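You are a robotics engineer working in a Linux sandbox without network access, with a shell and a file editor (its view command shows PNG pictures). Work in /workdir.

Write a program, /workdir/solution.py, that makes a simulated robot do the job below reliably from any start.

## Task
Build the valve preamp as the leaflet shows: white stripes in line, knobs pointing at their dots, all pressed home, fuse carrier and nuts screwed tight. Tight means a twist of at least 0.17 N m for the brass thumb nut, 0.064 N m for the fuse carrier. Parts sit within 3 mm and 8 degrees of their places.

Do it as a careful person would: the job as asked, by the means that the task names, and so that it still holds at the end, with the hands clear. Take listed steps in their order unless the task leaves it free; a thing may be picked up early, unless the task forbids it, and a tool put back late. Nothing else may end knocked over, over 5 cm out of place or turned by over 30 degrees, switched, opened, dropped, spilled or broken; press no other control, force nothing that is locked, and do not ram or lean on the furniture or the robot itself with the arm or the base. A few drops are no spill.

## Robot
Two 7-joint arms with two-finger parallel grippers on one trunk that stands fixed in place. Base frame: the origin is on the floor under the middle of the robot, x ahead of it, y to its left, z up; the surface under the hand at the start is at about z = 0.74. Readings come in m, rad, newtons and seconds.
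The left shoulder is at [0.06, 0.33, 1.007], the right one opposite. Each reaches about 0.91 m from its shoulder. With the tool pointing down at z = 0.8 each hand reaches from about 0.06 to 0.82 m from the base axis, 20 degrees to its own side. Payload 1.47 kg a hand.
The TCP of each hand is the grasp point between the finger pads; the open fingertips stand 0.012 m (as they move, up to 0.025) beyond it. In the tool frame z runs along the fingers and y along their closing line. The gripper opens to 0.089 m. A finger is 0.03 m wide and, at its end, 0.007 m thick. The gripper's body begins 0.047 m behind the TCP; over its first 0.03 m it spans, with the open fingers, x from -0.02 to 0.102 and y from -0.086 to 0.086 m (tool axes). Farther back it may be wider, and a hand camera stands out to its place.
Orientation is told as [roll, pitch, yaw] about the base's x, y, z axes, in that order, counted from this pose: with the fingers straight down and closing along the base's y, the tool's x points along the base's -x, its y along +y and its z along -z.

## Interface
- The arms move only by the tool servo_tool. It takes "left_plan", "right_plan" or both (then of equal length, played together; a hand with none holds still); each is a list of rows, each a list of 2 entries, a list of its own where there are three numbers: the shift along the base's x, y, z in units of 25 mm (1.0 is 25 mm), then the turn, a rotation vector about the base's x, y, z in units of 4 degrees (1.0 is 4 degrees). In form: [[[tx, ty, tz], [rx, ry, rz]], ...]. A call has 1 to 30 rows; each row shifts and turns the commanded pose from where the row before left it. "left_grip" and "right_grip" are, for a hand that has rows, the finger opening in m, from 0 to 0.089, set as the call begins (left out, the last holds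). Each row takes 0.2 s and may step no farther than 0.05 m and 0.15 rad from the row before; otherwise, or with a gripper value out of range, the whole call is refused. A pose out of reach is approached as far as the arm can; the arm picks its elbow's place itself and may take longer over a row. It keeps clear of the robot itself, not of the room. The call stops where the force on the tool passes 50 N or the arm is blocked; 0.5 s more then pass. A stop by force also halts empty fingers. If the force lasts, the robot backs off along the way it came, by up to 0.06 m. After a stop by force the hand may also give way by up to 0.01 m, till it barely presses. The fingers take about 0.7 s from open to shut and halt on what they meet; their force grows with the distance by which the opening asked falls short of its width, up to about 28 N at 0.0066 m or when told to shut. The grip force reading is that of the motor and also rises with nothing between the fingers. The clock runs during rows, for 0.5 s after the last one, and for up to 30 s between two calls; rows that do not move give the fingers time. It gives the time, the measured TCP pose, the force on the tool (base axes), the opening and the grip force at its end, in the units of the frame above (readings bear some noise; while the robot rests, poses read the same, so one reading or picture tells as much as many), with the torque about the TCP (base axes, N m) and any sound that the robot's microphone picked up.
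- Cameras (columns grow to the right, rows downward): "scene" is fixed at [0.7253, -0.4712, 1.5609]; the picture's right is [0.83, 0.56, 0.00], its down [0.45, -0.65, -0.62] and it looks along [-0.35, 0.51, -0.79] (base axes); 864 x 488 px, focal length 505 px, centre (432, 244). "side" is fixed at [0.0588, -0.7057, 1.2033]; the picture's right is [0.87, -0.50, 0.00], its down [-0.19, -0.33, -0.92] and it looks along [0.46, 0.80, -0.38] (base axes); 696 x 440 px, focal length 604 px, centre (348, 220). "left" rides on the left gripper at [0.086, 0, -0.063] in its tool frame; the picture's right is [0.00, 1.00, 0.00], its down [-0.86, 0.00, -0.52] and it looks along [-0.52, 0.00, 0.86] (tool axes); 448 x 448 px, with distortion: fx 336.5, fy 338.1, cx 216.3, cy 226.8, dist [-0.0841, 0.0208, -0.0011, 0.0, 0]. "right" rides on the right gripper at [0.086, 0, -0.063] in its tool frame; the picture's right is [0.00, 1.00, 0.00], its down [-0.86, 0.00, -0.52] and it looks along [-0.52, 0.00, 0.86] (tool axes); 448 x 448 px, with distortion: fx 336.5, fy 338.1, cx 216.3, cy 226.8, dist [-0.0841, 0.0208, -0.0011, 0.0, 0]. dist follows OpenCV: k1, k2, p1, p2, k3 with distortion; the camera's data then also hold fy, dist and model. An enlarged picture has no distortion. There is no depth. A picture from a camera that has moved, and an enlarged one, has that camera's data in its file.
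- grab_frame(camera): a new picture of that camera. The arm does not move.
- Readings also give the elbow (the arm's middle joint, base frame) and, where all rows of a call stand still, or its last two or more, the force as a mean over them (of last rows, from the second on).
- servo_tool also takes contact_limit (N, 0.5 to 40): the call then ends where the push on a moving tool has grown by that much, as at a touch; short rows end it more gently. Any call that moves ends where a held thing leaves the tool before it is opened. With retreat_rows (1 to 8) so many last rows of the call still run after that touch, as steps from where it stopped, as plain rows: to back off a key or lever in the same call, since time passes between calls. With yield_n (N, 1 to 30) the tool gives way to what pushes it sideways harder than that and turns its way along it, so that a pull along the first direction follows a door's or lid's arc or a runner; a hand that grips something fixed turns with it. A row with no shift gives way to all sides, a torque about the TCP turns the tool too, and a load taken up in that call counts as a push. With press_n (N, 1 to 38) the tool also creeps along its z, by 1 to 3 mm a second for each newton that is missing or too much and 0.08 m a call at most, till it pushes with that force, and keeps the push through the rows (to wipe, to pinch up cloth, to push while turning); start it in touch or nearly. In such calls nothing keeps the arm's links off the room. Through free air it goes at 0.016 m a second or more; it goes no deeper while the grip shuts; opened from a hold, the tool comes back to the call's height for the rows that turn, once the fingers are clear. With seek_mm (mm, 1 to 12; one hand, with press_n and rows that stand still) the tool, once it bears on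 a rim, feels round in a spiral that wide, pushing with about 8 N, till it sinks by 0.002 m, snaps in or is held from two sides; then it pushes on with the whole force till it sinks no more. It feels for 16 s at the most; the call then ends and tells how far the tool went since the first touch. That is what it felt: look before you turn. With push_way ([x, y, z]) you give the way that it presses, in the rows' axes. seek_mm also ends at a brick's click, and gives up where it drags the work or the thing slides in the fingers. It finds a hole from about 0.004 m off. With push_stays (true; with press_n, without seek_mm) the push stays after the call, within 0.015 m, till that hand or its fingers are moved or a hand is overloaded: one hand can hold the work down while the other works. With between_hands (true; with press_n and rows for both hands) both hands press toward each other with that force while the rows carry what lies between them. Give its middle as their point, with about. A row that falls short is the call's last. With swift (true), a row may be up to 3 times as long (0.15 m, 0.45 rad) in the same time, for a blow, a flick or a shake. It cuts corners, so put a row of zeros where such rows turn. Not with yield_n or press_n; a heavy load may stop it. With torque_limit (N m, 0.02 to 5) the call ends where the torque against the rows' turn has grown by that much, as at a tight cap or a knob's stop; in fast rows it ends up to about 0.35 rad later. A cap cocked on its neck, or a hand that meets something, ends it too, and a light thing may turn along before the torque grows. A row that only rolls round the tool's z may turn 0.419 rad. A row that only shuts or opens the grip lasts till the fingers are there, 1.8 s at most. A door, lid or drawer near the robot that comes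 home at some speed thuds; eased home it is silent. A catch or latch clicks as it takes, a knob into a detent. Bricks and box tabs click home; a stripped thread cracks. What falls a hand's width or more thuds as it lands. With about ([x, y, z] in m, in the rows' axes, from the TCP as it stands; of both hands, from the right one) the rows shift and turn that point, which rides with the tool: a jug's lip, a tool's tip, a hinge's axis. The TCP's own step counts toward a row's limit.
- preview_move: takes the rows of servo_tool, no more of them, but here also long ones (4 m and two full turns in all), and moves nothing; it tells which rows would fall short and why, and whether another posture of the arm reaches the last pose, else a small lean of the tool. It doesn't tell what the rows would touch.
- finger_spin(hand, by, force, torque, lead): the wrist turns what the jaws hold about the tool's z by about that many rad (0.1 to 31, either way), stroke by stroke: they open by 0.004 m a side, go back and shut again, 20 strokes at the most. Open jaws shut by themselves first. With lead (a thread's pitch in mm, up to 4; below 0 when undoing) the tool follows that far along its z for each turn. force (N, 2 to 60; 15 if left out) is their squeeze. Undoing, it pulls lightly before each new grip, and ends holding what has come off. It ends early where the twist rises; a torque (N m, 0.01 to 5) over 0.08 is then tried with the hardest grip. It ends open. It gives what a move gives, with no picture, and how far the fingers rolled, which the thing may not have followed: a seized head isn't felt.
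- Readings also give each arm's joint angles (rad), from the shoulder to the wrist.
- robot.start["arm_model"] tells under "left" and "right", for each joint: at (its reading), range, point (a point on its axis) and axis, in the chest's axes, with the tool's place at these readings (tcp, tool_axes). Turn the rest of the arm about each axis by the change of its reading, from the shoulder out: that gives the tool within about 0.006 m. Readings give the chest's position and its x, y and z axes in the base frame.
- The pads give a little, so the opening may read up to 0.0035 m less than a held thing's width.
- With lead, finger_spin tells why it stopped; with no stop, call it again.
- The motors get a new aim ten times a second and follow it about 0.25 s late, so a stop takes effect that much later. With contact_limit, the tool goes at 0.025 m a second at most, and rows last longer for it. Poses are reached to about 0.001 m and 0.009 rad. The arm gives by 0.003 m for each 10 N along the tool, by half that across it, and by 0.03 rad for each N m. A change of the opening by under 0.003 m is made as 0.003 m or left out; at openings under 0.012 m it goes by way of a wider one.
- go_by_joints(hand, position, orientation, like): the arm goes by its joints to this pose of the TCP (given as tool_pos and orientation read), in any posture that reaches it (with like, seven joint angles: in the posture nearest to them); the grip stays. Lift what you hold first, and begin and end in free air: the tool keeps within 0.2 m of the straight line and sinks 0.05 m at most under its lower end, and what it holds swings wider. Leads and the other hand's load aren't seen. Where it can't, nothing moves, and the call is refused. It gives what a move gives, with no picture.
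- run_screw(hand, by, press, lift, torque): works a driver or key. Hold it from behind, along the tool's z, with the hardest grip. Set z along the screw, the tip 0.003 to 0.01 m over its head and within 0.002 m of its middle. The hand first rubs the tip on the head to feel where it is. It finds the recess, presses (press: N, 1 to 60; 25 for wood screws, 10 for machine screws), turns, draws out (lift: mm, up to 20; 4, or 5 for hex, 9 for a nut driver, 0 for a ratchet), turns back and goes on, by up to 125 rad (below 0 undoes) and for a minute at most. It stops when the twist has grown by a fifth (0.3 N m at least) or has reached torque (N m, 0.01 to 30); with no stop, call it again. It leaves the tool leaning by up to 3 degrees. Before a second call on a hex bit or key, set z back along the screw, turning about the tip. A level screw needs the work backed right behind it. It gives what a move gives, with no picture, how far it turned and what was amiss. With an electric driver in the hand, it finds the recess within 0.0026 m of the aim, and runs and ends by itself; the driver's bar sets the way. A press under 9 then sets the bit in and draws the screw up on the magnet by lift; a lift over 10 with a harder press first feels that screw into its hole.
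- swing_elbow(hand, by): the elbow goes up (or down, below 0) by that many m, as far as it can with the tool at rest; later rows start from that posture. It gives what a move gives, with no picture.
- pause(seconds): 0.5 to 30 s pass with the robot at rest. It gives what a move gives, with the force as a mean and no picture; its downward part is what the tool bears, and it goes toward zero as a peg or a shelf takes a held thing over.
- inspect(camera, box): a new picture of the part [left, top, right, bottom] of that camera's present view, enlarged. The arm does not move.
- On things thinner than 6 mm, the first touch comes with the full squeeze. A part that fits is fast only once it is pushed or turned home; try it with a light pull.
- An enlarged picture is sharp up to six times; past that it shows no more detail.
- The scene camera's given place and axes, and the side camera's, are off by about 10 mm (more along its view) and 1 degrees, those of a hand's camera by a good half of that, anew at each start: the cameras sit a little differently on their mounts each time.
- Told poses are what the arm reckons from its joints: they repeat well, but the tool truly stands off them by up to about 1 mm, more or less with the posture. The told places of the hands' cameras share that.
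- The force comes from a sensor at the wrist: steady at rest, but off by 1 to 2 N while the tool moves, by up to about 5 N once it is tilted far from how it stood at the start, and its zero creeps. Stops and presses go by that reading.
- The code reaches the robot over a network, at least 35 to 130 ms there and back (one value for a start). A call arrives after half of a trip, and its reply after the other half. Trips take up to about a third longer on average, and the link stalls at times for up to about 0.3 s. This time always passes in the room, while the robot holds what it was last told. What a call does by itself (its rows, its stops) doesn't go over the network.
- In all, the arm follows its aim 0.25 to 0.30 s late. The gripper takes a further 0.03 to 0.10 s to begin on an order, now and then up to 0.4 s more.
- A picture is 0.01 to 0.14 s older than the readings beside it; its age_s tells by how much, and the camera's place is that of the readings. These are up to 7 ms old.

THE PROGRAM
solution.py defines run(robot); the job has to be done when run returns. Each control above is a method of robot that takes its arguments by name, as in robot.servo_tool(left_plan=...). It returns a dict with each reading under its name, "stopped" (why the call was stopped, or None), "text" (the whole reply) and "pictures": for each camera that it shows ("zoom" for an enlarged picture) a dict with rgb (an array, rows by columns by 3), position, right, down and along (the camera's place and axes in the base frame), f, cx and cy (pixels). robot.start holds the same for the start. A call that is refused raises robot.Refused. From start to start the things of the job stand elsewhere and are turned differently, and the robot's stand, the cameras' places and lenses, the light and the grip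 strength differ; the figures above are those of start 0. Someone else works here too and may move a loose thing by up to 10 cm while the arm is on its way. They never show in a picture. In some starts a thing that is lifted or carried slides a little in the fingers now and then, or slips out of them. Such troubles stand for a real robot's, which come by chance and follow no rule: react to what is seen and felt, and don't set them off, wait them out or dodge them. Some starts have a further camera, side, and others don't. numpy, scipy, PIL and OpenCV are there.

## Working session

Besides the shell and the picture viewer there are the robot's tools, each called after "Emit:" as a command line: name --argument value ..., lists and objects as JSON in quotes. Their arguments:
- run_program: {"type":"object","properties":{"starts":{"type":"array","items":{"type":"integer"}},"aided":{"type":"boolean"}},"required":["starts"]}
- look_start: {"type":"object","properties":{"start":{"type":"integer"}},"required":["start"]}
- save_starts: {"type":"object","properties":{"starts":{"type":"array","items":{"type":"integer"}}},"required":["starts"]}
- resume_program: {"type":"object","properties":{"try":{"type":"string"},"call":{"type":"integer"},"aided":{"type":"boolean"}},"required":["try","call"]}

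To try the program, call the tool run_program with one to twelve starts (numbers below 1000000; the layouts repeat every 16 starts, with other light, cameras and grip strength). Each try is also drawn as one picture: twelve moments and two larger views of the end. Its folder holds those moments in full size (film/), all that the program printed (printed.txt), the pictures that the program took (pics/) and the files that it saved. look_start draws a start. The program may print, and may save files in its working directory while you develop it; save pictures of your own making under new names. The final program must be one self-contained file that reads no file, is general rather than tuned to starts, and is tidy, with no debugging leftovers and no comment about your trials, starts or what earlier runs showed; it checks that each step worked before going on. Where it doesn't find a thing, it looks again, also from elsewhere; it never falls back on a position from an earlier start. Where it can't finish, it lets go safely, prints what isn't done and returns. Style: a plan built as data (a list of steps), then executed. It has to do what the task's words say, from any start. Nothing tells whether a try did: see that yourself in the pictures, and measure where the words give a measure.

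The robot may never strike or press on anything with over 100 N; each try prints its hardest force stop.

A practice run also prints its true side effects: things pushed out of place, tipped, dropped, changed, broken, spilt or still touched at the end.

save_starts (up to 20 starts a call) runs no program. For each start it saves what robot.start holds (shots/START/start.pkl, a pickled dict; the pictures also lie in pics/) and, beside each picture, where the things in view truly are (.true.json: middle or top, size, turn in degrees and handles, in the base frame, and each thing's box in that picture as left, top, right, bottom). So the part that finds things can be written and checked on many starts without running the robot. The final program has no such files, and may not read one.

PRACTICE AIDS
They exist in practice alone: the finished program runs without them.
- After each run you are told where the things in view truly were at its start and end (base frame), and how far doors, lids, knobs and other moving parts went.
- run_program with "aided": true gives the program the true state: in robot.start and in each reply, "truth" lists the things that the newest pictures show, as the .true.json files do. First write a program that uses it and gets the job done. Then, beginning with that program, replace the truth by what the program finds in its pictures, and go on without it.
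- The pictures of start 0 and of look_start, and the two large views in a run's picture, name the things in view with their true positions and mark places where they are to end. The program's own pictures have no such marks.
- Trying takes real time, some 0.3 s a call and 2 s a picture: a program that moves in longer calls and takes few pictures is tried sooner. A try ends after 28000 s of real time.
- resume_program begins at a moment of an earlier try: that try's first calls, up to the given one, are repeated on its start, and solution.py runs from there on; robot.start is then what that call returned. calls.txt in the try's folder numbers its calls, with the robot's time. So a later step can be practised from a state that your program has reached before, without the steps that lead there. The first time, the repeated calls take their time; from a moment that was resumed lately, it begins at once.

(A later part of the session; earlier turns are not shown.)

```bash
cd /workdir && ls && wc -l src/* && cat build.sh lg.sh fits.sh && ls runs | tail -20
```

```text
build.sh
data
dev
ds.py
exp
fits.sh
last.sh
lg.sh
mk.sh
mont.py
pics
runs
short.sh
shots
solution.py
src
start0
v
   113 src/a_geometry.py
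   187 src/b_arm.py
   176 src/c_hand.py
   168 src/d_sight.py
   164 src/e_shapes.py
    90 src/f_search.py
   240 src/g_scene.py
   285 src/h_plan.py
   239 src/i_look.py
   356 src/j_job.py
  2018 total
#!/bin/bash
# build.sh [dev [extra file]]: concatenates src into solution.py
cd /workdir; cat src/*.py > solution.py
if [ "$1" = dev ]; then cat dev/wrap.py $2 >> solution.py; fi
python -c "import ast;ast.parse(open('/workdir/solution.py').read())"
#!/bin/bash
# lg.sh START [lo hi]: the log of the newest run of a start; without a range only the headlines
d=$(ls -d /workdir/runs/*_start$1 | sort | tail -1)
if [ -z "$2" ]; then grep -v '^\[[0-9]* [0-9]*s\]     ' $d/log.txt | grep -v '^guard \[' | cut -c1-200
else awk -v a=$2 -v b=$3 '{split($1,x,"["); n=x[2]+0; if (n>=a && n<=b) print}' $d/log.txt | sed -e 's/the force on the tool changed.*/TOUCH/' -e 's/it sank and bears again, or is held from two sides/SANK/' -e 's/the [a-z]* tool went since the first touch/went/' -e 's/^\(\[[0-9]*\) [0-9]*s\]  */\1] /' -e 's/servo //' -e "s/'//g" | cut -c1-210; fi
#!/bin/bash
# fits.sh RUNPREFIX: one line per run with the presses
python - "$@" <<'P'
import sys,glob,re
for d in sorted(glob.glob('/workdir/runs/'+sys.argv[1]+'*'),key=lambda d:int(d.split('start')[-1])):
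    o=''; z=0; tw=[]
    def flush():
        global o,tw
        if tw: o+=' %dx[%s]'%(len(tw),' '.join(tw[-3:])); tw=[]
    for l in open(d+'/log.txt'):
        if '=== STEP' in l: flush(); o+='|'+l.split()[-1]+':'
        elif 'carry put' in l: z=float(l.split('(')[1].split()[2]); 
        elif 'servo' in l and 'yield_n' in l and '_grip' in l: tw.append(l.split('Mz ')[1][:5].replace('0.','.').strip()[:3])
        elif 'servo' in l and ('press_n' in l or 'yield_n' in l or re.search(r"'contact_limit': (3|7|2.5)}",l)):
            zz=float(l.split('(')[1].split()[2])-z; k='S' if 'seek' in l else 'p' if 'yield' in l else 'h' if '2.5' in l.split('(')[0] else 't'
            o+=' %s%.0f%s%s'%(k,zz,'*' if 'snap' in l else '','!' if 'passed' in l else '')
        elif '!!!' in l: flush(); o+=' <%s>'%l.split('!!! ')[-1].split(': ',1)[-1].strip()[:44]
        last=l
    print(d.split('start')[-1],last.split(']')[0]+']',o)
P
034_start10
034_start12
034_start15
034_start2
034_start3
034_start4
034_start5
034_start6
034_start7
034_start8
035_start10
036_start10
037_start3
037_start41
037_start43
037_start45
037_start46
037_start47
037_start7
037_start8
```

```bash
cd /workdir && cat src/a_geometry.py src/b_arm.py src/c_hand.py
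```

```text
"""Builds the valve preamp shown on the leaflet with a two-armed robot.

The hand cameras are calibrated on the chassis, then used to find every part. Each step of
PLAN brings one part to its place, by way of other resting places where the part has to be
stood up or passed to the other arm, and is checked by touch, sound and sight.
"""
import re
from dataclasses import dataclass, replace
from itertools import chain

import cv2
import numpy as np
from scipy import ndimage

# ---------------------------------------------------------------- geometry

MM = 0.001
DEG = np.pi / 180
UP = np.array([0.0, 0.0, 1.0])
DOWN = [0.0, 0.0, -1.0]
FINGERS_DOWN = np.diag([-1.0, 1.0, -1.0])


def unit(v):
    return v / (np.linalg.norm(v, axis=-1, keepdims=True) + 1e-12)


def wrap(angle):
    return (angle + np.pi) % (2 * np.pi) - np.pi


def ramp(x, low, high):
    return np.clip((x - low) / (high - low), 0, 1)


def rotation(vector):
    """Rotation matrices of rotation vectors, of any leading shape."""
    v = np.asarray(vector, float)
    angle = np.linalg.norm(v, axis=-1)[..., None, None] + 1e-12
    k = np.zeros(v.shape + (3,))
    k[..., 2, 1], k[..., 0, 2], k[..., 1, 0] = v[..., 0], v[..., 1], v[..., 2]
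    k = (k - np.swapaxes(k, -1, -2)) / angle
    return np.eye(3) + np.sin(angle) * k + (1 - np.cos(angle)) * (k @ k)


def rotation_vector(R):
    """The inverse of rotation, for turns short of half a turn."""
    v = np.stack([R[..., 2, 1] - R[..., 1, 2], R[..., 0, 2] - R[..., 2, 0], R[..., 1, 0] - R[..., 0, 1]], -1)
    angle = np.arctan2(np.linalg.norm(v, axis=-1), np.trace(R, axis1=-2, axis2=-1) - 1)
    return unit(v) * angle[..., None]


def about_z(angle):
    return rotation(np.asarray(angle, float)[..., None] * UP)


def swing(a, b):
    """The shortest rotation that takes the unit vector a to b."""
    normal = np.cross(a, b) + [1e-9, 0, 0]
    angle = np.arctan2(np.linalg.norm(normal, axis=-1), np.sum(a * b, -1))
    return rotation(unit(normal) * angle[..., None])


def frame(R=np.eye(3), p=(0, 0, 0)):
    p = np.asarray(p, float)
    T = np.zeros(np.broadcast_shapes(R.shape[:-2], p.shape[:-1]) + (4, 4))
    T[..., :3, :3], T[..., :3, 3], T[..., 3, 3] = R, p, 1
    return T


def level(x, y, z, yaw):
    return frame(about_z(yaw), (x, y, z))


def inverse(T):
    R = np.swapaxes(T[..., :3, :3], -1, -2)
    return frame(R, -(R @ T[..., :3, 3:])[..., 0])


def moved(T, shift):
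    return frame(T[..., :3, :3], T[..., :3, 3] + shift)


def apply(T, points):
    """Points (n, 3) through one frame or a stack of frames."""
    return np.asarray(points) @ np.swapaxes(T[..., :3, :3], -1, -2) + T[..., None, :3, 3]


def point(T, *local):
    return T[..., :3, :3] @ np.array(local, float) + T[..., :3, 3]


def heading(T):
    return np.arctan2(T[..., 1, 0], T[..., 0, 0])


def distance(a, b):
    return np.linalg.norm(np.subtract(a, b), axis=-1)


def tool_pose(position, yaw, lean=(0, 0, 0)):
    """Fingers down, turned by yaw, then tilted by the level rotation vector lean."""
    return frame(rotation(lean) @ about_z(yaw) @ FINGERS_DOWN, position)


def yaw_and_lean(T):
    tilt = swing(-UP, T[..., :3, 2])
    return heading(np.swapaxes(tilt, -1, -2) @ T[..., :3, :3] @ FINGERS_DOWN), rotation_vector(tilt)


def tilt_of(T):
    """The angle of a tool's fingers from straight down."""
    return np.arccos(np.clip(-T[..., 2, 2], -1, 1))


# ---------------------------------------------------------------- the arm and the room it needs

TABLE = 0.74
MAT = TABLE + 0.012
HOME_POSTURE = np.array([-0.5, -0.5, 0.0, 2.0, 0.0, 1.64, 0.0])
ARM_GIVE = 0.8 * MM  # for each newton of a push
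FULL_OPENING = 0.089
PAD_HALF_WIDTH = 0.016
PAD_LENGTH = 0.037
CAMERA_MOUNT = frame(np.array([[0, 1, 0], [-0.8552, 0, -0.5183], [-0.5183, 0, 0.8552]]).T, (0.086, 0, -0.063))


class Arm:
    """Kinematics of one arm; follow() moves the joints the way the servo does."""

    def __init__(self, model, chest):
        self.at = np.array(model['at'])
        self.low, self.high = np.array(model['range']).T
        self.points = np.array(model['point'])
        self.axes = unit(np.array(model['axis']))
        self.tool = frame(np.array(model['tool_axes']).T, model['tcp'])
        self.chest = chest
        self.shoulder = point(chest, *self.points[0])

    def forward(self, q):
        """The tool's frame, and a point and the axis of each joint."""
        R = rotation((q - self.at)[:, None] * self.axes)
        links = frame(R, self.points - (R @ self.points[..., None])[..., 0])
        links[0] = self.chest @ links[0]
        for j in range(1, 7):
            links[j] = links[j - 1] @ links[j]
        points = (links[:, :3, :3] @ self.points[..., None])[..., 0] + links[:, :3, 3]
        return links[-1] @ self.tool, points, (links[:, :3, :3] @ self.axes[..., None])[..., 0]

    def follow(self, q, poses, room):
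        """The joints at the end of these tool poses, or None if the arm can't go that way."""
        low, high = np.minimum(self.low + 0.12, q - 0.03), np.maximum(self.high - 0.12, q + 0.03)
        forearm = []
        for goal in poses:
            for _ in range(6):
                T, points, axes = self.forward(q)
                error = np.r_[goal[:3, 3] - T[:3, 3], 0.3 * rotation_vector(goal[:3, :3] @ T[:3, :3].T)]
                if np.linalg.norm(error) < 1.5 * MM:
                    break
                J = np.c_[np.cross(axes, T[:3, 3] - points), 0.3 * axes]
                q = q + np.clip(J @ np.linalg.solve(J.T @ J + 1e-4 * np.eye(6), error), -0.2, 0.2)
            else:
                return None
            if np.any(q < low) or np.any(q > high):
                return None
            forearm.append(np.linspace(points[3], points[5], 5))
        return None if room.overlap(np.array(forearm), 0.065).any() else q

    def spare_reach(self, T):
        """How much farther the arm could stretch, cross to the other arm's side, or come toward the arms' bases."""
        along = T[..., :3, 2]
        wrist, camera = T[..., :3, 3] - 0.247 * along, point(T, 0.09, 0, -0.08)
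        axial = np.sum((wrist - self.shoulder) * along, -1)
        radial = distance(wrist - axial[..., None] * along, self.shoulder)
        side = np.sign(self.shoulder[1])
        crossing = 0.27 + np.minimum(side * wrist[..., 1], side * T[..., 1, 3])
        bases = [distance(np.abs(place[..., :2]), np.abs(self.shoulder[:2])) - 0.165 for place in (wrist, camera)]
        return np.min([0.649 - np.hypot(axial, radial - 0.076), crossing, wrist[..., 0] - 0.13, *bases], 0)


def finger_angle(opening):
    return np.arcsin((opening / 2 - 0.009) / 0.055)


def tip_depth(opening):
    """How far the fingertips stand beyond the TCP."""
    return 0.055 * np.cos(finger_angle(opening)) - 0.030


def grid(*axes):
    return np.stack(np.meshgrid(*axes, indexing='ij'), -1).reshape(-1, len(axes))


def finger_balls(opening):
    """Rows of x, y, z, radius in the tool's frame that cover both fingers."""
    face, tip, bend = opening / 2, tip_depth(opening), finger_angle(opening) + 24.5 * DEG
    elbow = np.array([0, 0.035 + 0.052 * np.sin(bend), -0.091 + 0.052 * np.cos(bend), 0.009])
    finger = np.vstack([
        grid([-PAD_HALF_WIDTH, PAD_HALF_WIDTH], [face, face + 0.007], [tip], [0]),
        grid(np.linspace(-0.0125, 0.0125, 5), [face + 0.0035], [tip - 0.0035], [0.0035]),
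        grid([-0.0125, 0.0125], [face + 0.0035], tip - np.array([0.012, 0.023, 0.035]), [0.0035]),
        grid([-0.0065, 0, 0.0065], [face + 0.010], tip - np.array([0.0135, 0.025, 0.037]), [0.0035]),
        np.linspace([0, face + 0.011, tip - 0.045, 0.009], elbow, 6),
        np.linspace(elbow, [0, 0.035, -0.091, 0.009], 4)[1:3]])
    return np.vstack([finger, finger * [1, -1, 1, 1]])


HOUSING_BALLS = np.vstack([
    grid([-0.015, 0, 0.015], np.linspace(-0.039, 0.039, 5), [-0.056], [0.013]),
    grid([-0.012, 0.012], [-0.03, 0, 0.03], [-0.085, -0.12], [0.023]),
    grid([-0.05], [-0.011, 0.011], [-0.088, -0.112], [0.011]),
    grid([0.082, 0.099], [-0.009, 0.009], [-0.08], [0.015]),
    [[0.094, 0, -0.072, 0.014], [0.094, 0, -0.092, 0.016], [0.06, 0, -0.105, 0.014]],
    grid([0], [0], [-0.16, -0.2, -0.25], [0.055])])


def hand_balls(opening):
    return np.vstack([finger_balls(opening), HOUSING_BALLS])


def prism(T, half_x, half_y, top, rounding=0.0, slope=0.0):
    """A solid with upright sides, from the table up to a top that may rise along its x."""
    return [T[0, 3], T[1, 3], heading(T), half_x, half_y, rounding, top, slope]


STRAY_THINGS = prism(np.eye(4), 2, 2, MAT + 0.05)


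class Room:
    """Everything on the table as prisms, so that the way straight up is always free."""

    def __init__(self, prisms):
        self.prisms = np.array(prisms, np.float32).reshape(-1, 8)

    def overlap(self, points, radius=0.0):
        """How far balls at these points would have to rise to be clear of everything."""
        shape = np.shape(points)[:-1]
        if not np.size(points):
            return np.zeros(shape)
        x, y, z = np.reshape(points, (-1, 3)).T.astype(np.float32)
        radius = np.broadcast_to(np.float32(radius), shape).ravel()
        bottom, widest = z - radius, radius.max()
        rise = np.maximum(np.float32(TABLE) - bottom, 0)
        reach = np.hypot(*self.prisms[:, 3:5].T) + self.prisms[:, 5] + widest
        close = np.all((self.prisms[:, :2] + reach[:, None] > [x.min(), y.min()])
                       & (self.prisms[:, :2] - reach[:, None] < [x.max(), y.max()]), 1)
        for (cx, cy, yaw, half_x, half_y, rounding, top, slope), far in zip(self.prisms[close], reach[close]):
            k = np.flatnonzero((bottom < top + slope * (half_x + widest)) & (abs(x - cx) < far) & (abs(y - cy) < far))
            if len(k):
                c, s, dx, dy = np.cos(yaw), np.sin(yaw), x[k] - cx, y[k] - cy
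                u, v = dx * c + dy * s, dy * c - dx * s
                gap = np.hypot(np.maximum(abs(u) - half_x, 0), np.maximum(abs(v) - half_y, 0)) - rounding
                bulge = np.sqrt(np.maximum(radius[k] ** 2 - np.maximum(gap, 0) ** 2, 0) * (1 + slope ** 2))
                needed = top + slope * np.clip(u, -half_x, half_x) + bulge - z[k]
                rise[k] = np.maximum(rise[k], needed * (gap <= radius[k]))
        return rise.reshape(shape)

    def height(self, points):
        """The height of what is uppermost at these places."""
        return self.overlap(points * [1, 1, 0])

    def lift(self, T, balls, margin):
        """How far each frame of T would have to rise for its balls (x, y, z, radius) to keep this margin."""
        return self.overlap(apply(T, balls[..., :3]), balls[..., 3] + margin).max(-1)

    def in_sight(self, points, eye):
        """Which of the points can be seen from the eye."""
        steps = np.r_[0.003, 0.006, np.arange(0.01, 0.2, 0.008)][:, None, None]
        return self.overlap(points + np.minimum(steps, distance(eye, points)[:, None]) * unit(eye - points)).max(0) == 0


def straight(start, goal, step=0.03, turn=0.13, extra_yaw=0.0):
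    """Tool poses from just after start to goal."""
    (yaw, lean), (goal_yaw, goal_lean) = yaw_and_lean(start), yaw_and_lean(goal)
    spin = wrap(goal_yaw - yaw) + extra_yaw
    count = int(max(distance(start[:3, 3], goal[:3, 3]) / step, (abs(spin) + distance(lean, goal_lean)) / turn)) + 1
    t = np.arange(1, count + 1) / count
    position = start[:3, 3] + t[:, None] * (goal[:3, 3] - start[:3, 3])
    return tool_pose(position, yaw + t * spin, lean + t[:, None] * (goal_lean - lean))


def route(arm, q, start, goal, balls, room):
    """Tool poses over the room's things from start to goal and the joints there, or None."""
    spin = wrap(yaw_and_lean(goal)[0] - yaw_and_lean(start)[0])
    middle = (start[:3, 3] + goal[:3, 3]) / 2
    inward = unit((arm.shoulder - middle) * [1, 0.5, 0])
    for bulge in (0, 0.08, -0.08, 0.16):
        for extra_yaw in (0, -2 * np.pi * np.sign(spin)):
            line = np.concatenate([start[None], straight(start, goal, 0.02, 0.11, extra_yaw)])
            line = moved(line, bulge * np.sin(np.linspace(0, np.pi, len(line)))[:, None] * inward)
            lift = np.maximum(room.lift(line, balls, 0.018), Room([STRAY_THINGS]).lift(line, balls, 0))
            height = ndimage.maximum_filter1d(line[:, 2, 3] + lift, 3)
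            line[:, 2, 3] = np.minimum(np.maximum.accumulate(height), np.maximum.accumulate(height[::-1])[::-1])
            corners = [start, *line, goal]
            poses = np.concatenate([straight(a, b) for a, b in zip(corners, corners[1:])])
            if arm.spare_reach(poses).min() > 0.005:
                end = arm.follow(q, poses, room)
                if end is not None:
                    return poses, end
    return None


# ---------------------------------------------------------------- moving a hand and taking pictures

class Trouble(Exception):
    """Something didn't go as planned; the step is tried again after a new look."""


class Link:
    """The robot, its newest readings, and whether a part was heard to snap home."""

    def __init__(self, robot):
        self.robot = robot
        self.readings = robot.start
        self.snapped = False

    def call(self, control, **arguments):
        try:
            reply = getattr(self.robot, control)(**arguments)
        except self.robot.Refused as refusal:
            raise Trouble(f'{control} was refused: {refusal}') from None
        if 'left_tool_pos' in reply:
            self.readings = reply
        self.snapped |= bool(re.search(r'heard:.*snap', reply['text']))
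        return reply


class Hand:
    """One arm with its gripper and camera."""

    def __init__(self, link, side):
        start = link.robot.start
        self.link, self.side = link, side
        self.arm = Arm(start['arm_model'][side], frame(np.array(start['chest axes']).T, start['chest position']))
        self.home = self.arm.forward(HOME_POSTURE)[0]
        self.lens = start['pictures'][side]
        self.mount_error = np.zeros(7)
        self.load = np.zeros((0, 4))
        self.failed_at = []

    def reading(self, name):
        return np.array(self.link.readings[f'{self.side}_{name}'])

    @property
    def pose(self):
        roll, pitch, yaw = self.reading('orientation')
        R = about_z(yaw) @ rotation([0, pitch, 0]) @ rotation([roll, 0, 0]) @ FINGERS_DOWN
        return frame(R, self.reading('tool_pos'))

    @property
    def joints(self):
        return self.reading('joint angles')

    @property
    def opening(self):
        return float(self.reading('grip_width'))

    @property
    def balls(self):
        return np.vstack([hand_balls(self.opening), self.load])

    @property
    def torque(self):
        """The torque on the tool about the vertical."""
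        return self.reading('wrist_torque')[2]

    def play(self, poses=(), grip=None, wait=0, rest=1, **options):
        """Goes through the poses after `wait` still rows and before `rest` more; gives the last reply."""
        way = [self.pose] * (wait + 1) + list(poses)
        way += way[-1:] * rest
        rows = [[((b[:3, 3] - a[:3, 3]) / 0.025).tolist(),
                 (rotation_vector(b[:3, :3] @ a[:3, :3].T) / (4 * DEG)).tolist()] for a, b in zip(way, way[1:])]
        if grip is not None:
            options[f'{self.side}_grip'] = float(np.clip(grip, 0, FULL_OPENING))
        for first in range(0, len(rows), 30):
            reply = self.link.call('servo_tool', **{f'{self.side}_plan': rows[first:first + 30]}, **options)
            if reply['stopped']:
                break
        return reply

    def move(self, poses, **options):
        """A move through free air, which nothing should stop."""
        reply = self.play(poses, **options)
        if reply['stopped']:
            raise Trouble(f'the {self.side} hand was stopped: {reply["stopped"]}')
        if distance(self.pose[:3, 3], poses[-1][:3, 3]) > 0.008:
            raise Trouble(f'the {self.side} hand fell short')

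    def settle(self, goal):
        """Takes out what is left of the error at a pose."""
        for _ in range(2):
            turn = rotation_vector(goal[:3, :3] @ self.pose[:3, :3].T)
            if distance(self.pose[:3, 3], goal[:3, 3]) < 0.6 * MM and np.linalg.norm(turn) < 0.4 * DEG:
                break
            self.move(straight(self.pose, goal, 0.012))

    def rise(self, height):
        """Goes straight up; an arm that was pushing needs a second go, as the first only unloads it."""
        goal = moved(self.pose, height * UP)
        reply = self.play(straight(self.pose, goal, 0.01))
        if reply['stopped']:
            raise Trouble(f'the {self.side} hand was stopped: {reply["stopped"]}')
        if distance(self.pose[:3, 3], goal[:3, 3]) > 0.003:
            self.move(straight(self.pose, goal, 0.01))

    def grip(self, opening):
        self.play(grip=opening, rest=5)

    def push(self, force, travel):
        """Pushes down by this travel or with this force, giving way to the sides, and ends without load."""
        depths = np.linspace(0, travel + force * ARM_GIVE, 21)[1:, None]
        if not self.play(moved(self.pose, -depths * UP), rest=0, yield_n=1.5, contact_limit=force)['stopped']:
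            self.play([moved(self.pose, 0.01 * UP)], contact_limit=0.5)

    def twist(self, turns, opening):
        """Grips, then turns by these angles about the vertical, letting what is gripped lead the tool."""
        poses = frame(about_z(turns) @ self.pose[:3, :3], self.pose[:3, 3])
        reply = self.play(poses, grip=opening, wait=4, yield_n=1.5)
        if reply['stopped']:
            raise Trouble(f'the {self.side} hand was stopped: {reply["stopped"]}')

    def feel(self, goal, limit, step=0.005):
        """Goes straight to the goal; True if a touch ended the move before it."""
        reply = self.play(straight(self.pose, goal, step), contact_limit=limit)
        if reply['stopped'] and 'force on the tool changed' not in reply['stopped']:
            raise Trouble(f'the {self.side} hand was stopped: {reply["stopped"]}')
        return bool(reply['stopped'])

    def travel(self, goal, room, **options):
        way = route(self.arm, self.joints, self.pose, goal, self.balls, room)
        if way is None:
            raise Trouble(f'the {self.side} hand has no way there')
        self.move(way[0], **options)

    def park(self, room):
        """Brings the empty hand home, out of the other's way, with the arm in its usual posture."""
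        if np.abs(self.joints - HOME_POSTURE).max() < 0.15:
            return
        way = route(self.arm, self.joints, self.pose, self.home, self.balls, room)
        if way:
            self.play(way[0])
        for outward in (0, 0.05, 0):
            if self.pose[2, 3] < 1.07:
                shift = outward * unit((self.pose[:3, 3] - self.arm.shoulder) * [1, 1, 0])
                self.play(straight(self.pose, moved(self.pose, shift if outward else (1.08 - self.pose[2, 3]) * UP)))
        if np.abs(self.joints - HOME_POSTURE).max() > 0.15:
            self.link.call('go_by_joints', hand=self.side, position=self.home[:3, 3].tolist(),
                           orientation=[0.0, 0.0, float(yaw_and_lean(self.home)[0])], like=HOME_POSTURE.tolist())

    def picture(self, box):
        shot = self.link.call('inspect', camera=self.side, box=[int(edge) for edge in box])['pictures']['zoom']
        return View(shot, self)

    def zoom(self, target, size):
        """An enlarged picture of a square of this size round the target."""
        local = point(inverse(self.pose @ CAMERA_MOUNT @ small_motion(self.mount_error)), *target)
        width, focal = self.lens['rgb'].shape[1], self.lens['f']
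        half = min(max(focal * size / 2 / local[2], width / 12), width / 2)
        centre = np.clip(local[:2] / local[2] * focal + (self.lens['cx'], self.lens['cy']), half, width - half)
        return self.picture(np.r_[centre - half, centre + half])

    def tiles(self):
        """The whole view in four enlarged pictures."""
        width = self.lens['rgb'].shape[1]
        return [self.picture(np.r_[corner, corner + 0.53 * width]) for corner in grid(*[[0, 0.47 * width]] * 2)]


def small_motion(x):
    return frame(rotation(x[3:6]), x[:3])


def viewing_pose(eye, target, yaw):
    """The tool pose near this yaw that puts the camera at the eye and aims it at the target."""
    upright = about_z(yaw) @ FINGERS_DOWN
    R = swing(upright @ CAMERA_MOUNT[:3, 2], unit(np.subtract(target, eye))) @ upright
    return frame(R, eye - R @ CAMERA_MOUNT[:3, 3])
```

```bash
cd /workdir && cat src/d_sight.py src/e_shapes.py src/f_search.py
```

```text
# ---------------------------------------------------------------- pictures, and fitting outlines to them

class View:
    """A picture from a hand's camera, and where it was taken from."""

    def __init__(self, shot, hand):
        self.hand = hand
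        self.told = frame(np.array([shot['right'], shot['down'], shot['along']]).T, shot['position'])
        self.told_focal, self.centre = shot['f'], np.array([shot['cx'], shot['cy']]) - 0.5
        self.image = cv2.GaussianBlur(np.sqrt(shot['rgb'].astype(np.float32) / 255 + 0.01), (0, 0), 0.8)
        self.grain = float(np.median(distance(self.image[::4, 2::4], self.image[::4, ::4])))
        self.tool, self.opening = hand.pose, hand.opening
        self.mask_fingers()

    def mask_fingers(self):
        self.clear = np.zeros(self.image.shape[:2], np.uint8)
        self.clear[3:-3, 3:-3] = 1
        for finger in np.split(finger_balls(self.opening), 2):
            swollen = finger[:, None, :3] + (finger[:, None, 3:] + 1.2 * MM) * np.r_[np.eye(3), -np.eye(3)]
            for piece in (swollen[:15], swollen[15:24], swollen[22:]):
                self.mask(piece.reshape(-1, 3))

    def mask(self, points):
        """Rules out what is behind a solid with these corners, given in the tool's frame."""
        corners = self.project(apply(self.tool, points))
        cv2.fillConvexPoly(self.clear, cv2.convexHull(np.clip(corners, -9999, 9999).astype(np.int32)), 0)

    @property
    def pose(self):
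        return self.told @ small_motion(self.hand.mount_error)

    @property
    def eye(self):
        return self.pose[:3, 3]

    @property
    def focal(self):
        return self.told_focal * (1 + self.hand.mount_error[6])

    def project(self, points):
        pose = self.pose
        local = (points - pose[:3, 3]) @ pose[:3, :3]
        return local[..., :2] / np.maximum(local[..., 2:], MM) * self.focal + self.centre

    def sample(self, pixels, picture=None):
        picture = self.image if picture is None else picture
        flat = pixels.reshape(len(pixels), -1, 2).astype(np.float32)
        values = cv2.remap(picture, flat, None, cv2.INTER_LINEAR, borderMode=cv2.BORDER_REPLICATE)
        return values.reshape(pixels.shape[:-1] + picture.shape[2:])

    def shows(self, points, room):
        """Which of the points are in the picture, behind neither a finger nor a thing of the room."""
        if not len(points):
            return np.zeros(0, bool)
        shown = self.sample(self.project(points), self.clear) > 0
        if room is not None and shown.any():
            shown[shown] = room.in_sight(points[shown], self.eye)
        return shown

    def trace(self, shape, T, room):
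        """The seen points of a shape's outline, their pixels, and the directions across it there."""
        points, tangents, seen = shape.outline(point(inverse(T), *self.eye))
        points, tangents = apply(T, points), tangents @ T[:3, :3].T
        seen = seen & self.shows(points, room)
        pixels = self.project(points[seen])
        ahead = unit(self.project(points[seen] + 0.1 * MM * tangents[seen]) - pixels)
        return points[seen], pixels, ahead[:, ::-1] * [-1, 1]


def edge_cues(view, shape, T, room, spread):
    """Edge strengths along short lines across the outline, and how fast each line's middle moves
    with the shape's pose and with the camera's mount, in units of the spread."""
    points, pixels, across = view.trace(shape, T, room)
    if not len(points):
        return np.zeros((0, len(OFFSETS))), np.zeros((0, 6)), np.zeros((0, 7))
    local = apply(inverse(view.pose), points)
    width = np.maximum(spread * view.focal / local[:, 2:], 0.9)
    line = pixels[:, None] + (width * (OFFSETS[:, None] + [-1 / 9, 0, 1 / 9]).ravel())[..., None] * across[:, None]
    half_step = (np.maximum(width / 12, 0.7) * across)[:, None]
    strength = distance(view.sample(line + half_step), view.sample(line - half_step)) * view.sample(line, view.clear)
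    strength = strength.reshape(len(points), -1, 3).max(2)
    strength = (strength / (strength.max(1, keepdims=True) + 0.015 + 2 * view.grain)) ** 3
    outward = np.sum(across * (pixels - view.centre), 1, keepdims=True)
    slope = np.c_[across * view.focal, -outward] / local[:, 2:] / width
    in_room = slope @ view.pose[:3, :3].T
    by_pose = np.c_[in_room, np.cross(points - point(T, *shape.middle), in_room)]
    return strength, by_pose, np.c_[-slope, -np.cross(local, slope), outward / width]


OFFSETS = np.linspace(-3, 3, 19)
MOUNT_DOUBT = np.r_[[6 * MM] * 3, [0.01] * 3, 0.006]


def fit(shape, T, views, doubt, spreads, room=None, calibrate=()):
    """The pose near T at which the shape's outline lies on the pictures' edges.

    doubt tells how far T may be off (x, y, z and turns about them, or a 6 x 6 matrix of such
    motions); the edges are sought within ever smaller spreads, given in mm. The mounts of the
    cameras on the hands in calibrate are corrected along with it.
    """
    motions = np.diag(doubt) if np.ndim(doubt) == 1 else doubt
    state = np.concatenate([np.zeros(6)] + [hand.mount_error / MOUNT_DOUBT for hand in calibrate])
    for spread in spreads:
        strengths, rates = [], []
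        for view in views:
            strength, by_pose, by_mount = edge_cues(view, shape, T, room, spread * MM)
            strengths.append(strength)
            rates.append(np.hstack([by_pose @ motions] + [by_mount * MOUNT_DOUBT * (hand is view.hand)
                                                          for hand in calibrate]))
        strength, rate, step = np.vstack(strengths), np.vstack(rates), np.zeros(len(state))
        for _ in range(6):
            weight = strength * np.exp(-0.5 * (OFFSETS - (rate @ step)[:, None]) ** 2)
            total = weight.sum(1) + 1e-9
            weighted = rate.T * total / (total + 0.25) / 4
            step = np.linalg.solve(weighted @ rate + np.eye(len(state)), weighted @ (weight @ OFFSETS / total) - state)
        state += step
        motion, middle = motions @ step[:6], point(T, *shape.middle)
        T = frame(rotation(motion[3:]), middle + motion[:3]) @ moved(T, -middle)
        for hand, error in zip(calibrate, state[6:].reshape(-1, 7)):
            hand.mount_error = error * MOUNT_DOUBT
    return T


def sharpness(across, along, grain):
    """Near 1 for a clear edge that runs the expected way, from the squared changes across and along it."""
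    return across / (across + 5 * along + (0.012 + 1.5 * grain) ** 2)


def edge_match(view, shape, T, room):
    """The sharpness of the picture at each seen point of the shape's outline."""
    points, pixels, across = view.trace(shape, T, room)
    if not len(points):
        return np.zeros(0)
    slack = np.maximum(0.5 * MM * view.focal / distance(points, view.eye), 1)[:, None]
    line = pixels[:, None] + (slack * np.linspace(-1, 1, 5))[..., None] * across[:, None]
    changes = (distance(view.sample(line + way[:, None]), view.sample(line - way[:, None])) ** 2
               for way in (across, across[:, ::-1] * [-1, 1]))
    return sharpness(*changes, view.grain).max(1)


COLOURS = ['red', 'yellow', 'blue', 'dark', 'white']


def colour_match(image):
    """How much each pixel of a view's image looks like each of COLOURS, from 0 to 1."""
    warm, cool = np.log(image[..., 0] / image[..., 1]), np.log(image[..., 2] / image[..., 1])
    bright = image.max(-1)
    red, blue = ramp(warm, 0.12, 0.28), ramp(cool, 0.1, 0.2)
    yellow = ramp(cool, -0.17, -0.33) * (1 - ramp(warm, 0.25, 0.4))
    dark = ramp(bright, 0.58, 0.38) * (1 - red) * (1 - blue)
    white = ramp(warm, -0.19, -0.09) * ramp(cool, -0.11, -0.05) * ramp(bright, 0.4, 0.55) * (1 - red) * (1 - blue)
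    return np.stack([red, yellow, blue, dark, white], -1)


def likeness(shape, T, views, room):
    """How well the pictures agree with the shape at T: from 0, not at all, to 1."""
    edges, colours = [np.full(12, 0.4)], [np.full(3, 0.5)]
    for view in views:
        edges.append(edge_match(view, shape, T, room))
        points, colour, seen = shape.patches(point(inverse(T), *view.eye))
        points = apply(T, points)
        seen = seen & view.shows(points, room)
        if seen.any():
            colours.append(colour_match(view.sample(view.project(points[seen])))[np.arange(seen.sum()), colour[seen]])
    edge, colour = np.concatenate(edges).mean(), np.concatenate(colours).mean()
    return edge * (0.45 + 0.55 * min(colour / 0.6, 1)) if len(colours) > 1 else edge


# ---------------------------------------------------------------- shapes (measures in mm)

def ring(x, y, z, radius, count):
    """Points and tangents of a level circle."""
    angle = (np.arange(count) + 0.5) * 2 * np.pi / count
    outward = np.c_[np.cos(angle), np.sin(angle), 0 * angle]
    return np.c_[np.array([x, y, z]) + radius * outward, np.cross(UP, outward)]


def line(a, b, count):
    return np.c_[np.linspace(a, b, 2 * count + 1)[1::2], np.tile(unit(np.subtract(b, a)), (count, 1))]


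def rectangle(x0, x1, y0, y1, z, spacing):
    corners = np.array([[x0, y0, z], [x1, y0, z], [x1, y1, z], [x0, y1, z], [x0, y0, z]], float)
    return np.vstack([line(a, b, int(distance(a, b) / spacing) + 2) for a, b in zip(corners, corners[1:])])


class Flat:
    """A thing known by lines on its upper side."""

    def __init__(self, *lines):
        lines = np.vstack(lines)
        self.points, self.tangents = lines[:, :3] * MM, lines[:, 3:]
        self.middle = np.median(self.points[:, 2]) * UP

    def outline(self, eye):
        leading = np.shape(eye)[:-1] + self.points.shape
        return np.broadcast_to(self.points, leading), np.broadcast_to(self.tangents, leading), np.ones(leading[:-1], bool)

    def patches(self, eye):
        return np.zeros(np.shape(eye)[:-1] + (0, 3)), np.zeros(0, int), np.zeros(np.shape(eye)[:-1] + (0,), bool)


class Strip(Flat):
    """A level strip; as with a turned part, length is its extent along z and radius half its width."""

    def __init__(self, half_span, radius, length, *lines):
        super().__init__(rectangle(-half_span, half_span, -radius, radius, length, 12), *lines)
        self.half_span, self.radius, self.length = half_span * MM, radius * MM, length * MM
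        self.skin = grid(np.linspace(-half_span, half_span, 19), [-radius, 0, radius], [0, length]) * MM

    def prisms(self, T):
        return [prism(T, self.half_span, self.radius, T[2, 3] + self.length)]


class Turned:
    """A part made of drums (low, high, radius, colour) along its z, from its foot up.

    rings are further circles (z, radius) on it, and dome is a bulb (z, radius, height) on its top.
    """

    def __init__(self, drums, rings=(), dome=None):
        self.drums = np.array([drum[:3] for drum in drums]) * MM
        self.colours = [drum[3] for drum in drums]
        self.dome = None if dome is None else np.array(dome) * MM
        self.length = self.drums[-1, 1] if dome is None else self.dome[0] + self.dome[2]
        self.radius = self.drums[:, 2].max()
        bulk = [(high - low) * radius * (colour != 'glass') for low, high, radius, colour in drums]
        self.main = int(np.argmax(bulk))
        self.middle = UP * self.drums[self.main, :2].mean()
        self.rims = Flat(*[ring(0, 0, z, radius, int(6 + radius)) for z, radius in rings])
        self.flanks = np.array([(z, radius) for low, high, radius in self.drums
                                for z in np.linspace(low, high, 2 * int((high - low) / 0.005) + 1)[1::2]])
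        self.solid = self.drums.copy()
        self.solid[-1, 1] = self.length
        self.skin = np.vstack([ring(0, 0, z, radius, 10)[:, :3] for low, high, radius in self.solid
                               for z in np.linspace(low, high, 3)])

    def prisms(self, T):
        upright, lying, yaw = abs(T[2, 2]), np.hypot(*T[:2, 2]), np.arctan2(T[1, 2], T[0, 2])
        prisms = []
        for low, high, radius in self.solid:
            centre, half = point(T, 0, 0, (low + high) / 2), (high - low) / 2
            prisms.append(prism(level(*centre, yaw), half * lying, radius * (1 - upright),
                                centre[2] + half * upright + radius * lying, radius * upright))
        return prisms

    def hides(self, points, eye, drums):
        """Which points are behind one of the drums."""
        ray = eye[..., None, :] - points
        nearest = -np.sum(points[..., :2] * ray[..., :2], -1) / (np.sum(ray[..., :2] ** 2, -1) + 1e-12)
        hidden = np.zeros(points.shape[:-1], bool)
        for low, high, radius in drums:
            a, b = ((z - points[..., 2]) / (ray[..., 2] + 1e-12) for z in (low + 0.1 * MM, high - 0.1 * MM))
            leave = np.maximum(a, b)
            t = np.clip(nearest, np.maximum(np.minimum(a, b), 0), leave)[..., None]
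            hidden |= (leave > 0) & (distance(points[..., :2], -t * ray[..., :2]) < radius - 0.45 * MM)
        return hidden

    def outline(self, eye):
        """Points and tangents of the edges, and which of them show, for eyes in the part's frame."""
        points, tangents, _ = ([piece] for piece in self.rims.outline(eye))
        z, radius = self.flanks.T
        bearing = np.arctan2(eye[..., 1:2], eye[..., :1])
        spread = np.arccos(np.minimum(radius / (np.hypot(eye[..., :1], eye[..., 1:2]) + 1e-9), 1))
        for angle in (bearing - spread, bearing + spread):
            points.append(np.stack([radius * np.cos(angle), radius * np.sin(angle), z + 0 * angle], -1))
            tangents.append(np.broadcast_to(UP, points[-1].shape))
        if self.dome is not None:
            centre, scale = self.dome[0] * UP, self.dome[[1, 1, 2]]
            circle, turn = ring(0, 0, 0, 1, 24), np.swapaxes(swing(UP, unit((eye - centre) / scale)), -1, -2)
            points.append(circle[:, :3] @ turn * scale + centre)
            tangents.append(unit(circle[:, 3:] @ turn * scale))
        points, tangents = np.concatenate(points, -2), np.concatenate(tangents, -2)
        seen = ~self.hides(points, eye, self.drums[[colour != 'glass' for colour in self.colours]])
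        if self.dome is not None:
            seen[..., -24:] &= points[..., -24:, 2] > self.dome[0] - MM
        return points, tangents, seen

    def patches(self, eye):
        """Points within the coloured drums, their colours, and which of them no other drum hides."""
        points, colours, seen = [], [], []
        for k, ((low, high, radius), colour) in enumerate(zip(self.drums, self.colours)):
            if colour != 'glass' and (high - low) * radius > 60 * MM ** 2:
                count = 3 + int((high - low) * radius / (30 * MM ** 2)) // 2
                angle = 2.4 * np.arange(count)
                inside = np.c_[0.45 * radius * np.c_[np.cos(angle), np.sin(angle)],
                               np.linspace(low, high, 2 * count + 1)[1::2]]
                points.append(np.broadcast_to(inside, np.shape(eye)[:-1] + inside.shape))
                colours += [COLOURS.index(colour)] * count
                others = [drum for drum, other in zip(self.drums, self.colours) if other != colour and drum[2] > 5 * MM]
                seen.append(~self.hides(points[-1], eye, others))
        return np.concatenate(points, -2), np.array(colours), np.concatenate(seen, -1)


OCTAL_BASE = [(0, 13, 3.7, 'dark'), (13, 28.6, 15.5, 'dark')]
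OCTAL_RINGS = [(0, 3.2), (13, 15.4), (28.6, 15.3)]
SMALL_VALVE = Turned(OCTAL_BASE + [(29, 63, 13.7, 'glass')], OCTAL_RINGS + [(59.7, 11), (63.5, 13)], (63, 13.6, 10.3))
LARGE_VALVE = Turned(OCTAL_BASE + [(32, 79, 16.4, 'glass')], OCTAL_RINGS + [(75.7, 13.5), (79.5, 15.6)], (79, 16.3, 10.3))
TRANSFORMER = Turned([OCTAL_BASE[0], (13, 21, 15.4, 'dark'), (23, 57, 17, 'red'), (57, 59, 15.1, 'red')],
                     [(0, 3.2), (13, 15.3), (21, 15.3), (23, 17), (57, 17), (59, 15.1)])
CAN = Turned([(0, 82.7, 18.8, 'white')], [(0, 18.7), (12, 18.8), (70.3, 18.8), (82.7, 18.4), (83, 5.5), (0, 17.5)])
CAN_TOP = Flat(ring(0, 0, 83, 18.4, 24), ring(0, 0, 83, 5.5, 24))
CAPACITOR = Turned([(0, 10, 4, 'dark'), (11.5, 52, 15, 'blue'), (52, 54, 11.2, 'white')], [(11.5, 14.8), (52, 15), (54, 11.2)])
FUSE = Turned([(0, 21, 3.2, 'white'), (21, 37.6, 9.5, 'dark')], [(0, 2.6), (5.5, 3.2), (21, 3.2), (21, 9.5), (37.6, 9)])
NUT = Turned([(0.6, 15, 12.5, 'yellow'), (15, 16, 11.5, 'yellow')], [(0.6, 12.5), (15, 12.5), (16, 11.5), (0, 3.2)])
KNOBS = {colour: Turned([(0.6, 17.8, 12.5, colour), (17.8, 18.8, 11.5, colour)], [(0.6, 12.5), (17.8, 12.5), (0, 3.4)])
         for colour in ('red', 'blue', 'yellow')}

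OCTAL_SOCKETS = [(-70, 58), (0, 58), (70, 58), (-90, 0)]
CHASSIS_LINES = [
    *[ring(x, y, 64, 16.3, 20) for x, y in OCTAL_SOCKETS],
    *[ring(x, 0, 62, 14.7, 20) for x in (-25, 40)],
    ring(100, 0, 74, 8.8, 12),
    rectangle(59, 119.2, -78, -45.6, 54.3, 8),
    rectangle(-139.4, 139.4, -94.6, 94.6, 49, 20)]
CHASSIS = Flat(*CHASSIS_LINES)
CHASSIS_DETAIL = Flat(
    *CHASSIS_LINES,
    *[ring(x + dx, y + dy, 64, 1.4, 5) for x, y in OCTAL_SOCKETS for dx, dy in ring(0, 0, 0, 8.75, 8)[:, :2]],
    *[ring(x, 0, 62, 4.6, 10) for x in (-25, 40)],
    *[ring(x, -39, 50, 1.4, 6) for x in (-100, -45, 10)],
    ring(100, 0, 74, 4, 10))
GUARD = Strip(136, 20, 8, *[ring(x, 0, 8, 4, 8) for x in (-122, 122)],
              *[line((x + dx, -13, 8.5), (x + dx, 13, 8.5), 2) for x in range(-96, 97, 12) for dx in (-2.35, 2.35)])

# The mat with what is fixed on it: two racks (x, y, half length, top) and the leaflet's stand.
RACKS = [(-220, -5, 135, 16), (220, -40, 100, 24)]
RACK_HOLES = [(-220, y, 16) for y in (-110, -40, 30, 100)] + [(220, y, 24) for y in (-110, -40, 30)]
BENCH = Flat(rectangle(-397, 397, -167, 357, 0, 25), line((-210, 160, 3), (210, 160, 3), 20),
             *[rectangle(x - 25, x + 25, y - half, y + half, top, 12) for x, y, half, top in RACKS])


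# ---------------------------------------------------------------- searching the table

class Lookout:
    """The pictures taken from one spot, turned to look straight down and boiled down to maps:
    how sharp an edge is near for each of eight directions, then how well each colour matches."""

    SIZE, PIXEL, DIRECTIONS = 800, 1.4 * MM, 8

    def __init__(self, views):
        self.views, self.eye = views, views[0].eye
        self.focal = (self.eye[2] - MAT) / self.PIXEL
        self.maps = np.zeros((self.DIRECTIONS + len(COLOURS), self.SIZE, self.SIZE), np.int8)
        self.clear = np.zeros((self.SIZE, self.SIZE), bool)
        corners = np.c_[grid([-0.1, 0.1], [-0.1, 0.1]), [MAT - self.eye[2]] * 4] + self.eye
        for view in views:
            warp = cv2.getPerspectiveTransform(*(np.float32(camera.project(corners)) for camera in (view, self)))
            clear = cv2.warpPerspective(view.clear, warp, self.clear.shape, flags=cv2.INTER_NEAREST)
            left, top, width, height = cv2.boundingRect(clear)
            box = np.s_[top:top + height, left:left + width]
            smooth = cv2.GaussianBlur(view.image, (0, 0), 0.35 * view.focal / self.focal)
            image = cv2.warpPerspective(smooth, warp, self.clear.shape, borderMode=cv2.BORDER_REPLICATE)[box]
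            fresh = (clear[box] > 0) & ~self.clear[box]
            for layer, values in zip(self.maps, self.layers(image, view.grain)):
                layer[box][fresh] = 200 * (values[fresh] - 0.5)
            self.clear[box] |= fresh

    def layers(self, image, grain):
        dx, dy = (cv2.Sobel(image, cv2.CV_32F, *order, scale=0.25) for order in ((1, 0), (0, 1)))
        xx, xy, yy = ((a * b) @ np.ones(3, np.float32) for a, b in ((dx, dx), (dx, dy), (dy, dy)))
        for angle in np.arange(self.DIRECTIONS) * np.pi / self.DIRECTIONS:
            c, s = np.float32([np.cos(angle), np.sin(angle)])
            along = c * c * xx + 2 * c * s * xy + s * s * yy
            sharp = sharpness(xx + yy - along, along, grain + 0.025)
            yield cv2.GaussianBlur(cv2.dilate(sharp, np.ones((3, 3))), (0, 0), 0.8)
        yield from np.moveaxis(colour_match(image), -1, 0)

    def project(self, points):
        return (points[..., :2] - self.eye[:2]) * self.focal / (self.eye[2] - points[..., 2:]) + self.SIZE / 2

    def index(self, points):
        """Where the points are in a flattened map."""
        return np.clip(np.rint(self.project(points)), 0, self.SIZE - 1).astype(np.int32) @ np.int32([1, self.SIZE])

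    def scores(self, shape, turns, places):
        """Summed edge and colour clues, and their counts, for each turn of the shape round each of
        these places of its middle, which lie close together."""
        centre = places.mean(0)
        eye, into_room = (self.eye - centre) @ turns + shape.middle, np.swapaxes(turns, -1, -2)
        points, tangents, edge_seen = shape.outline(eye)
        points = (points - shape.middle) @ into_room + centre
        ahead = self.project(points + MM * tangents @ into_room) - self.project(points)
        directions = np.rint(np.arctan2(ahead[..., 1], ahead[..., 0]) / np.pi * self.DIRECTIONS) % self.DIRECTIONS
        patches, colours, patch_seen = shape.patches(eye)
        patches = (patches - shape.middle) @ into_room + centre
        shifts = self.index(places) - self.index(centre)
        result = []
        for spots, layer, seen in ((points, directions, edge_seen), (patches, self.DIRECTIONS + colours, patch_seen)):
            spots = (self.index(spots) + layer * self.SIZE ** 2).astype(np.int32)
            sums = [self.maps.take(row[shown, None] + shifts, mode='clip').sum(0) for row, shown in zip(spots, seen)]
            result += [np.array(sums) / 200, np.repeat(seen.sum(1)[:, None], len(places), 1)]
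        return np.array(result)


def search(shape, turns, places, lookouts, room, count):
    """The likeliest few (score, pose) of the shape, turned by one of turns, with its middle at one of places."""
    if isinstance(shape, Turned) and len(places):
        layer = Lookout.DIRECTIONS + COLOURS.index(shape.colours[shape.main])
        clues = np.array([lookout.maps[layer].take(lookout.index(places)) for lookout in lookouts], float)
        places = places[clues.sum(0) > -25 * (clues != 0).sum(0)]
    if not len(places):
        return []
    totals = np.zeros((4, len(turns), len(places)))
    cells = np.unique(np.c_[places[:, :2] // 0.07, places[:, 2] // 0.02], axis=0, return_inverse=True)[1].ravel()
    for lookout in lookouts:
        shown = lookout.clear.take(lookout.index(places))
        if room is not None and shown.any():
            shown[shown] = room.in_sight(places[shown] + 0.005 * UP, lookout.eye)
        for cell in np.unique(cells[shown]):
            chosen = np.flatnonzero(shown & (cells == cell))
            totals[..., chosen] += lookout.scores(shape, turns, places[chosen])
    scores = (totals[0] - 15) / (totals[1] + 60) + 0.4 * totals[2] / (totals[3] + 8)
    best, found = scores.max(0), []
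    while len(found) < count and best.max() > -1:
        k = best.argmax()
        turn = turns[scores[:, k].argmax()]
        found.append((best[k], frame(turn, places[k] - turn @ shape.middle)))
        best[distance(places, places[k]) < 0.02] = -1
    return found
```

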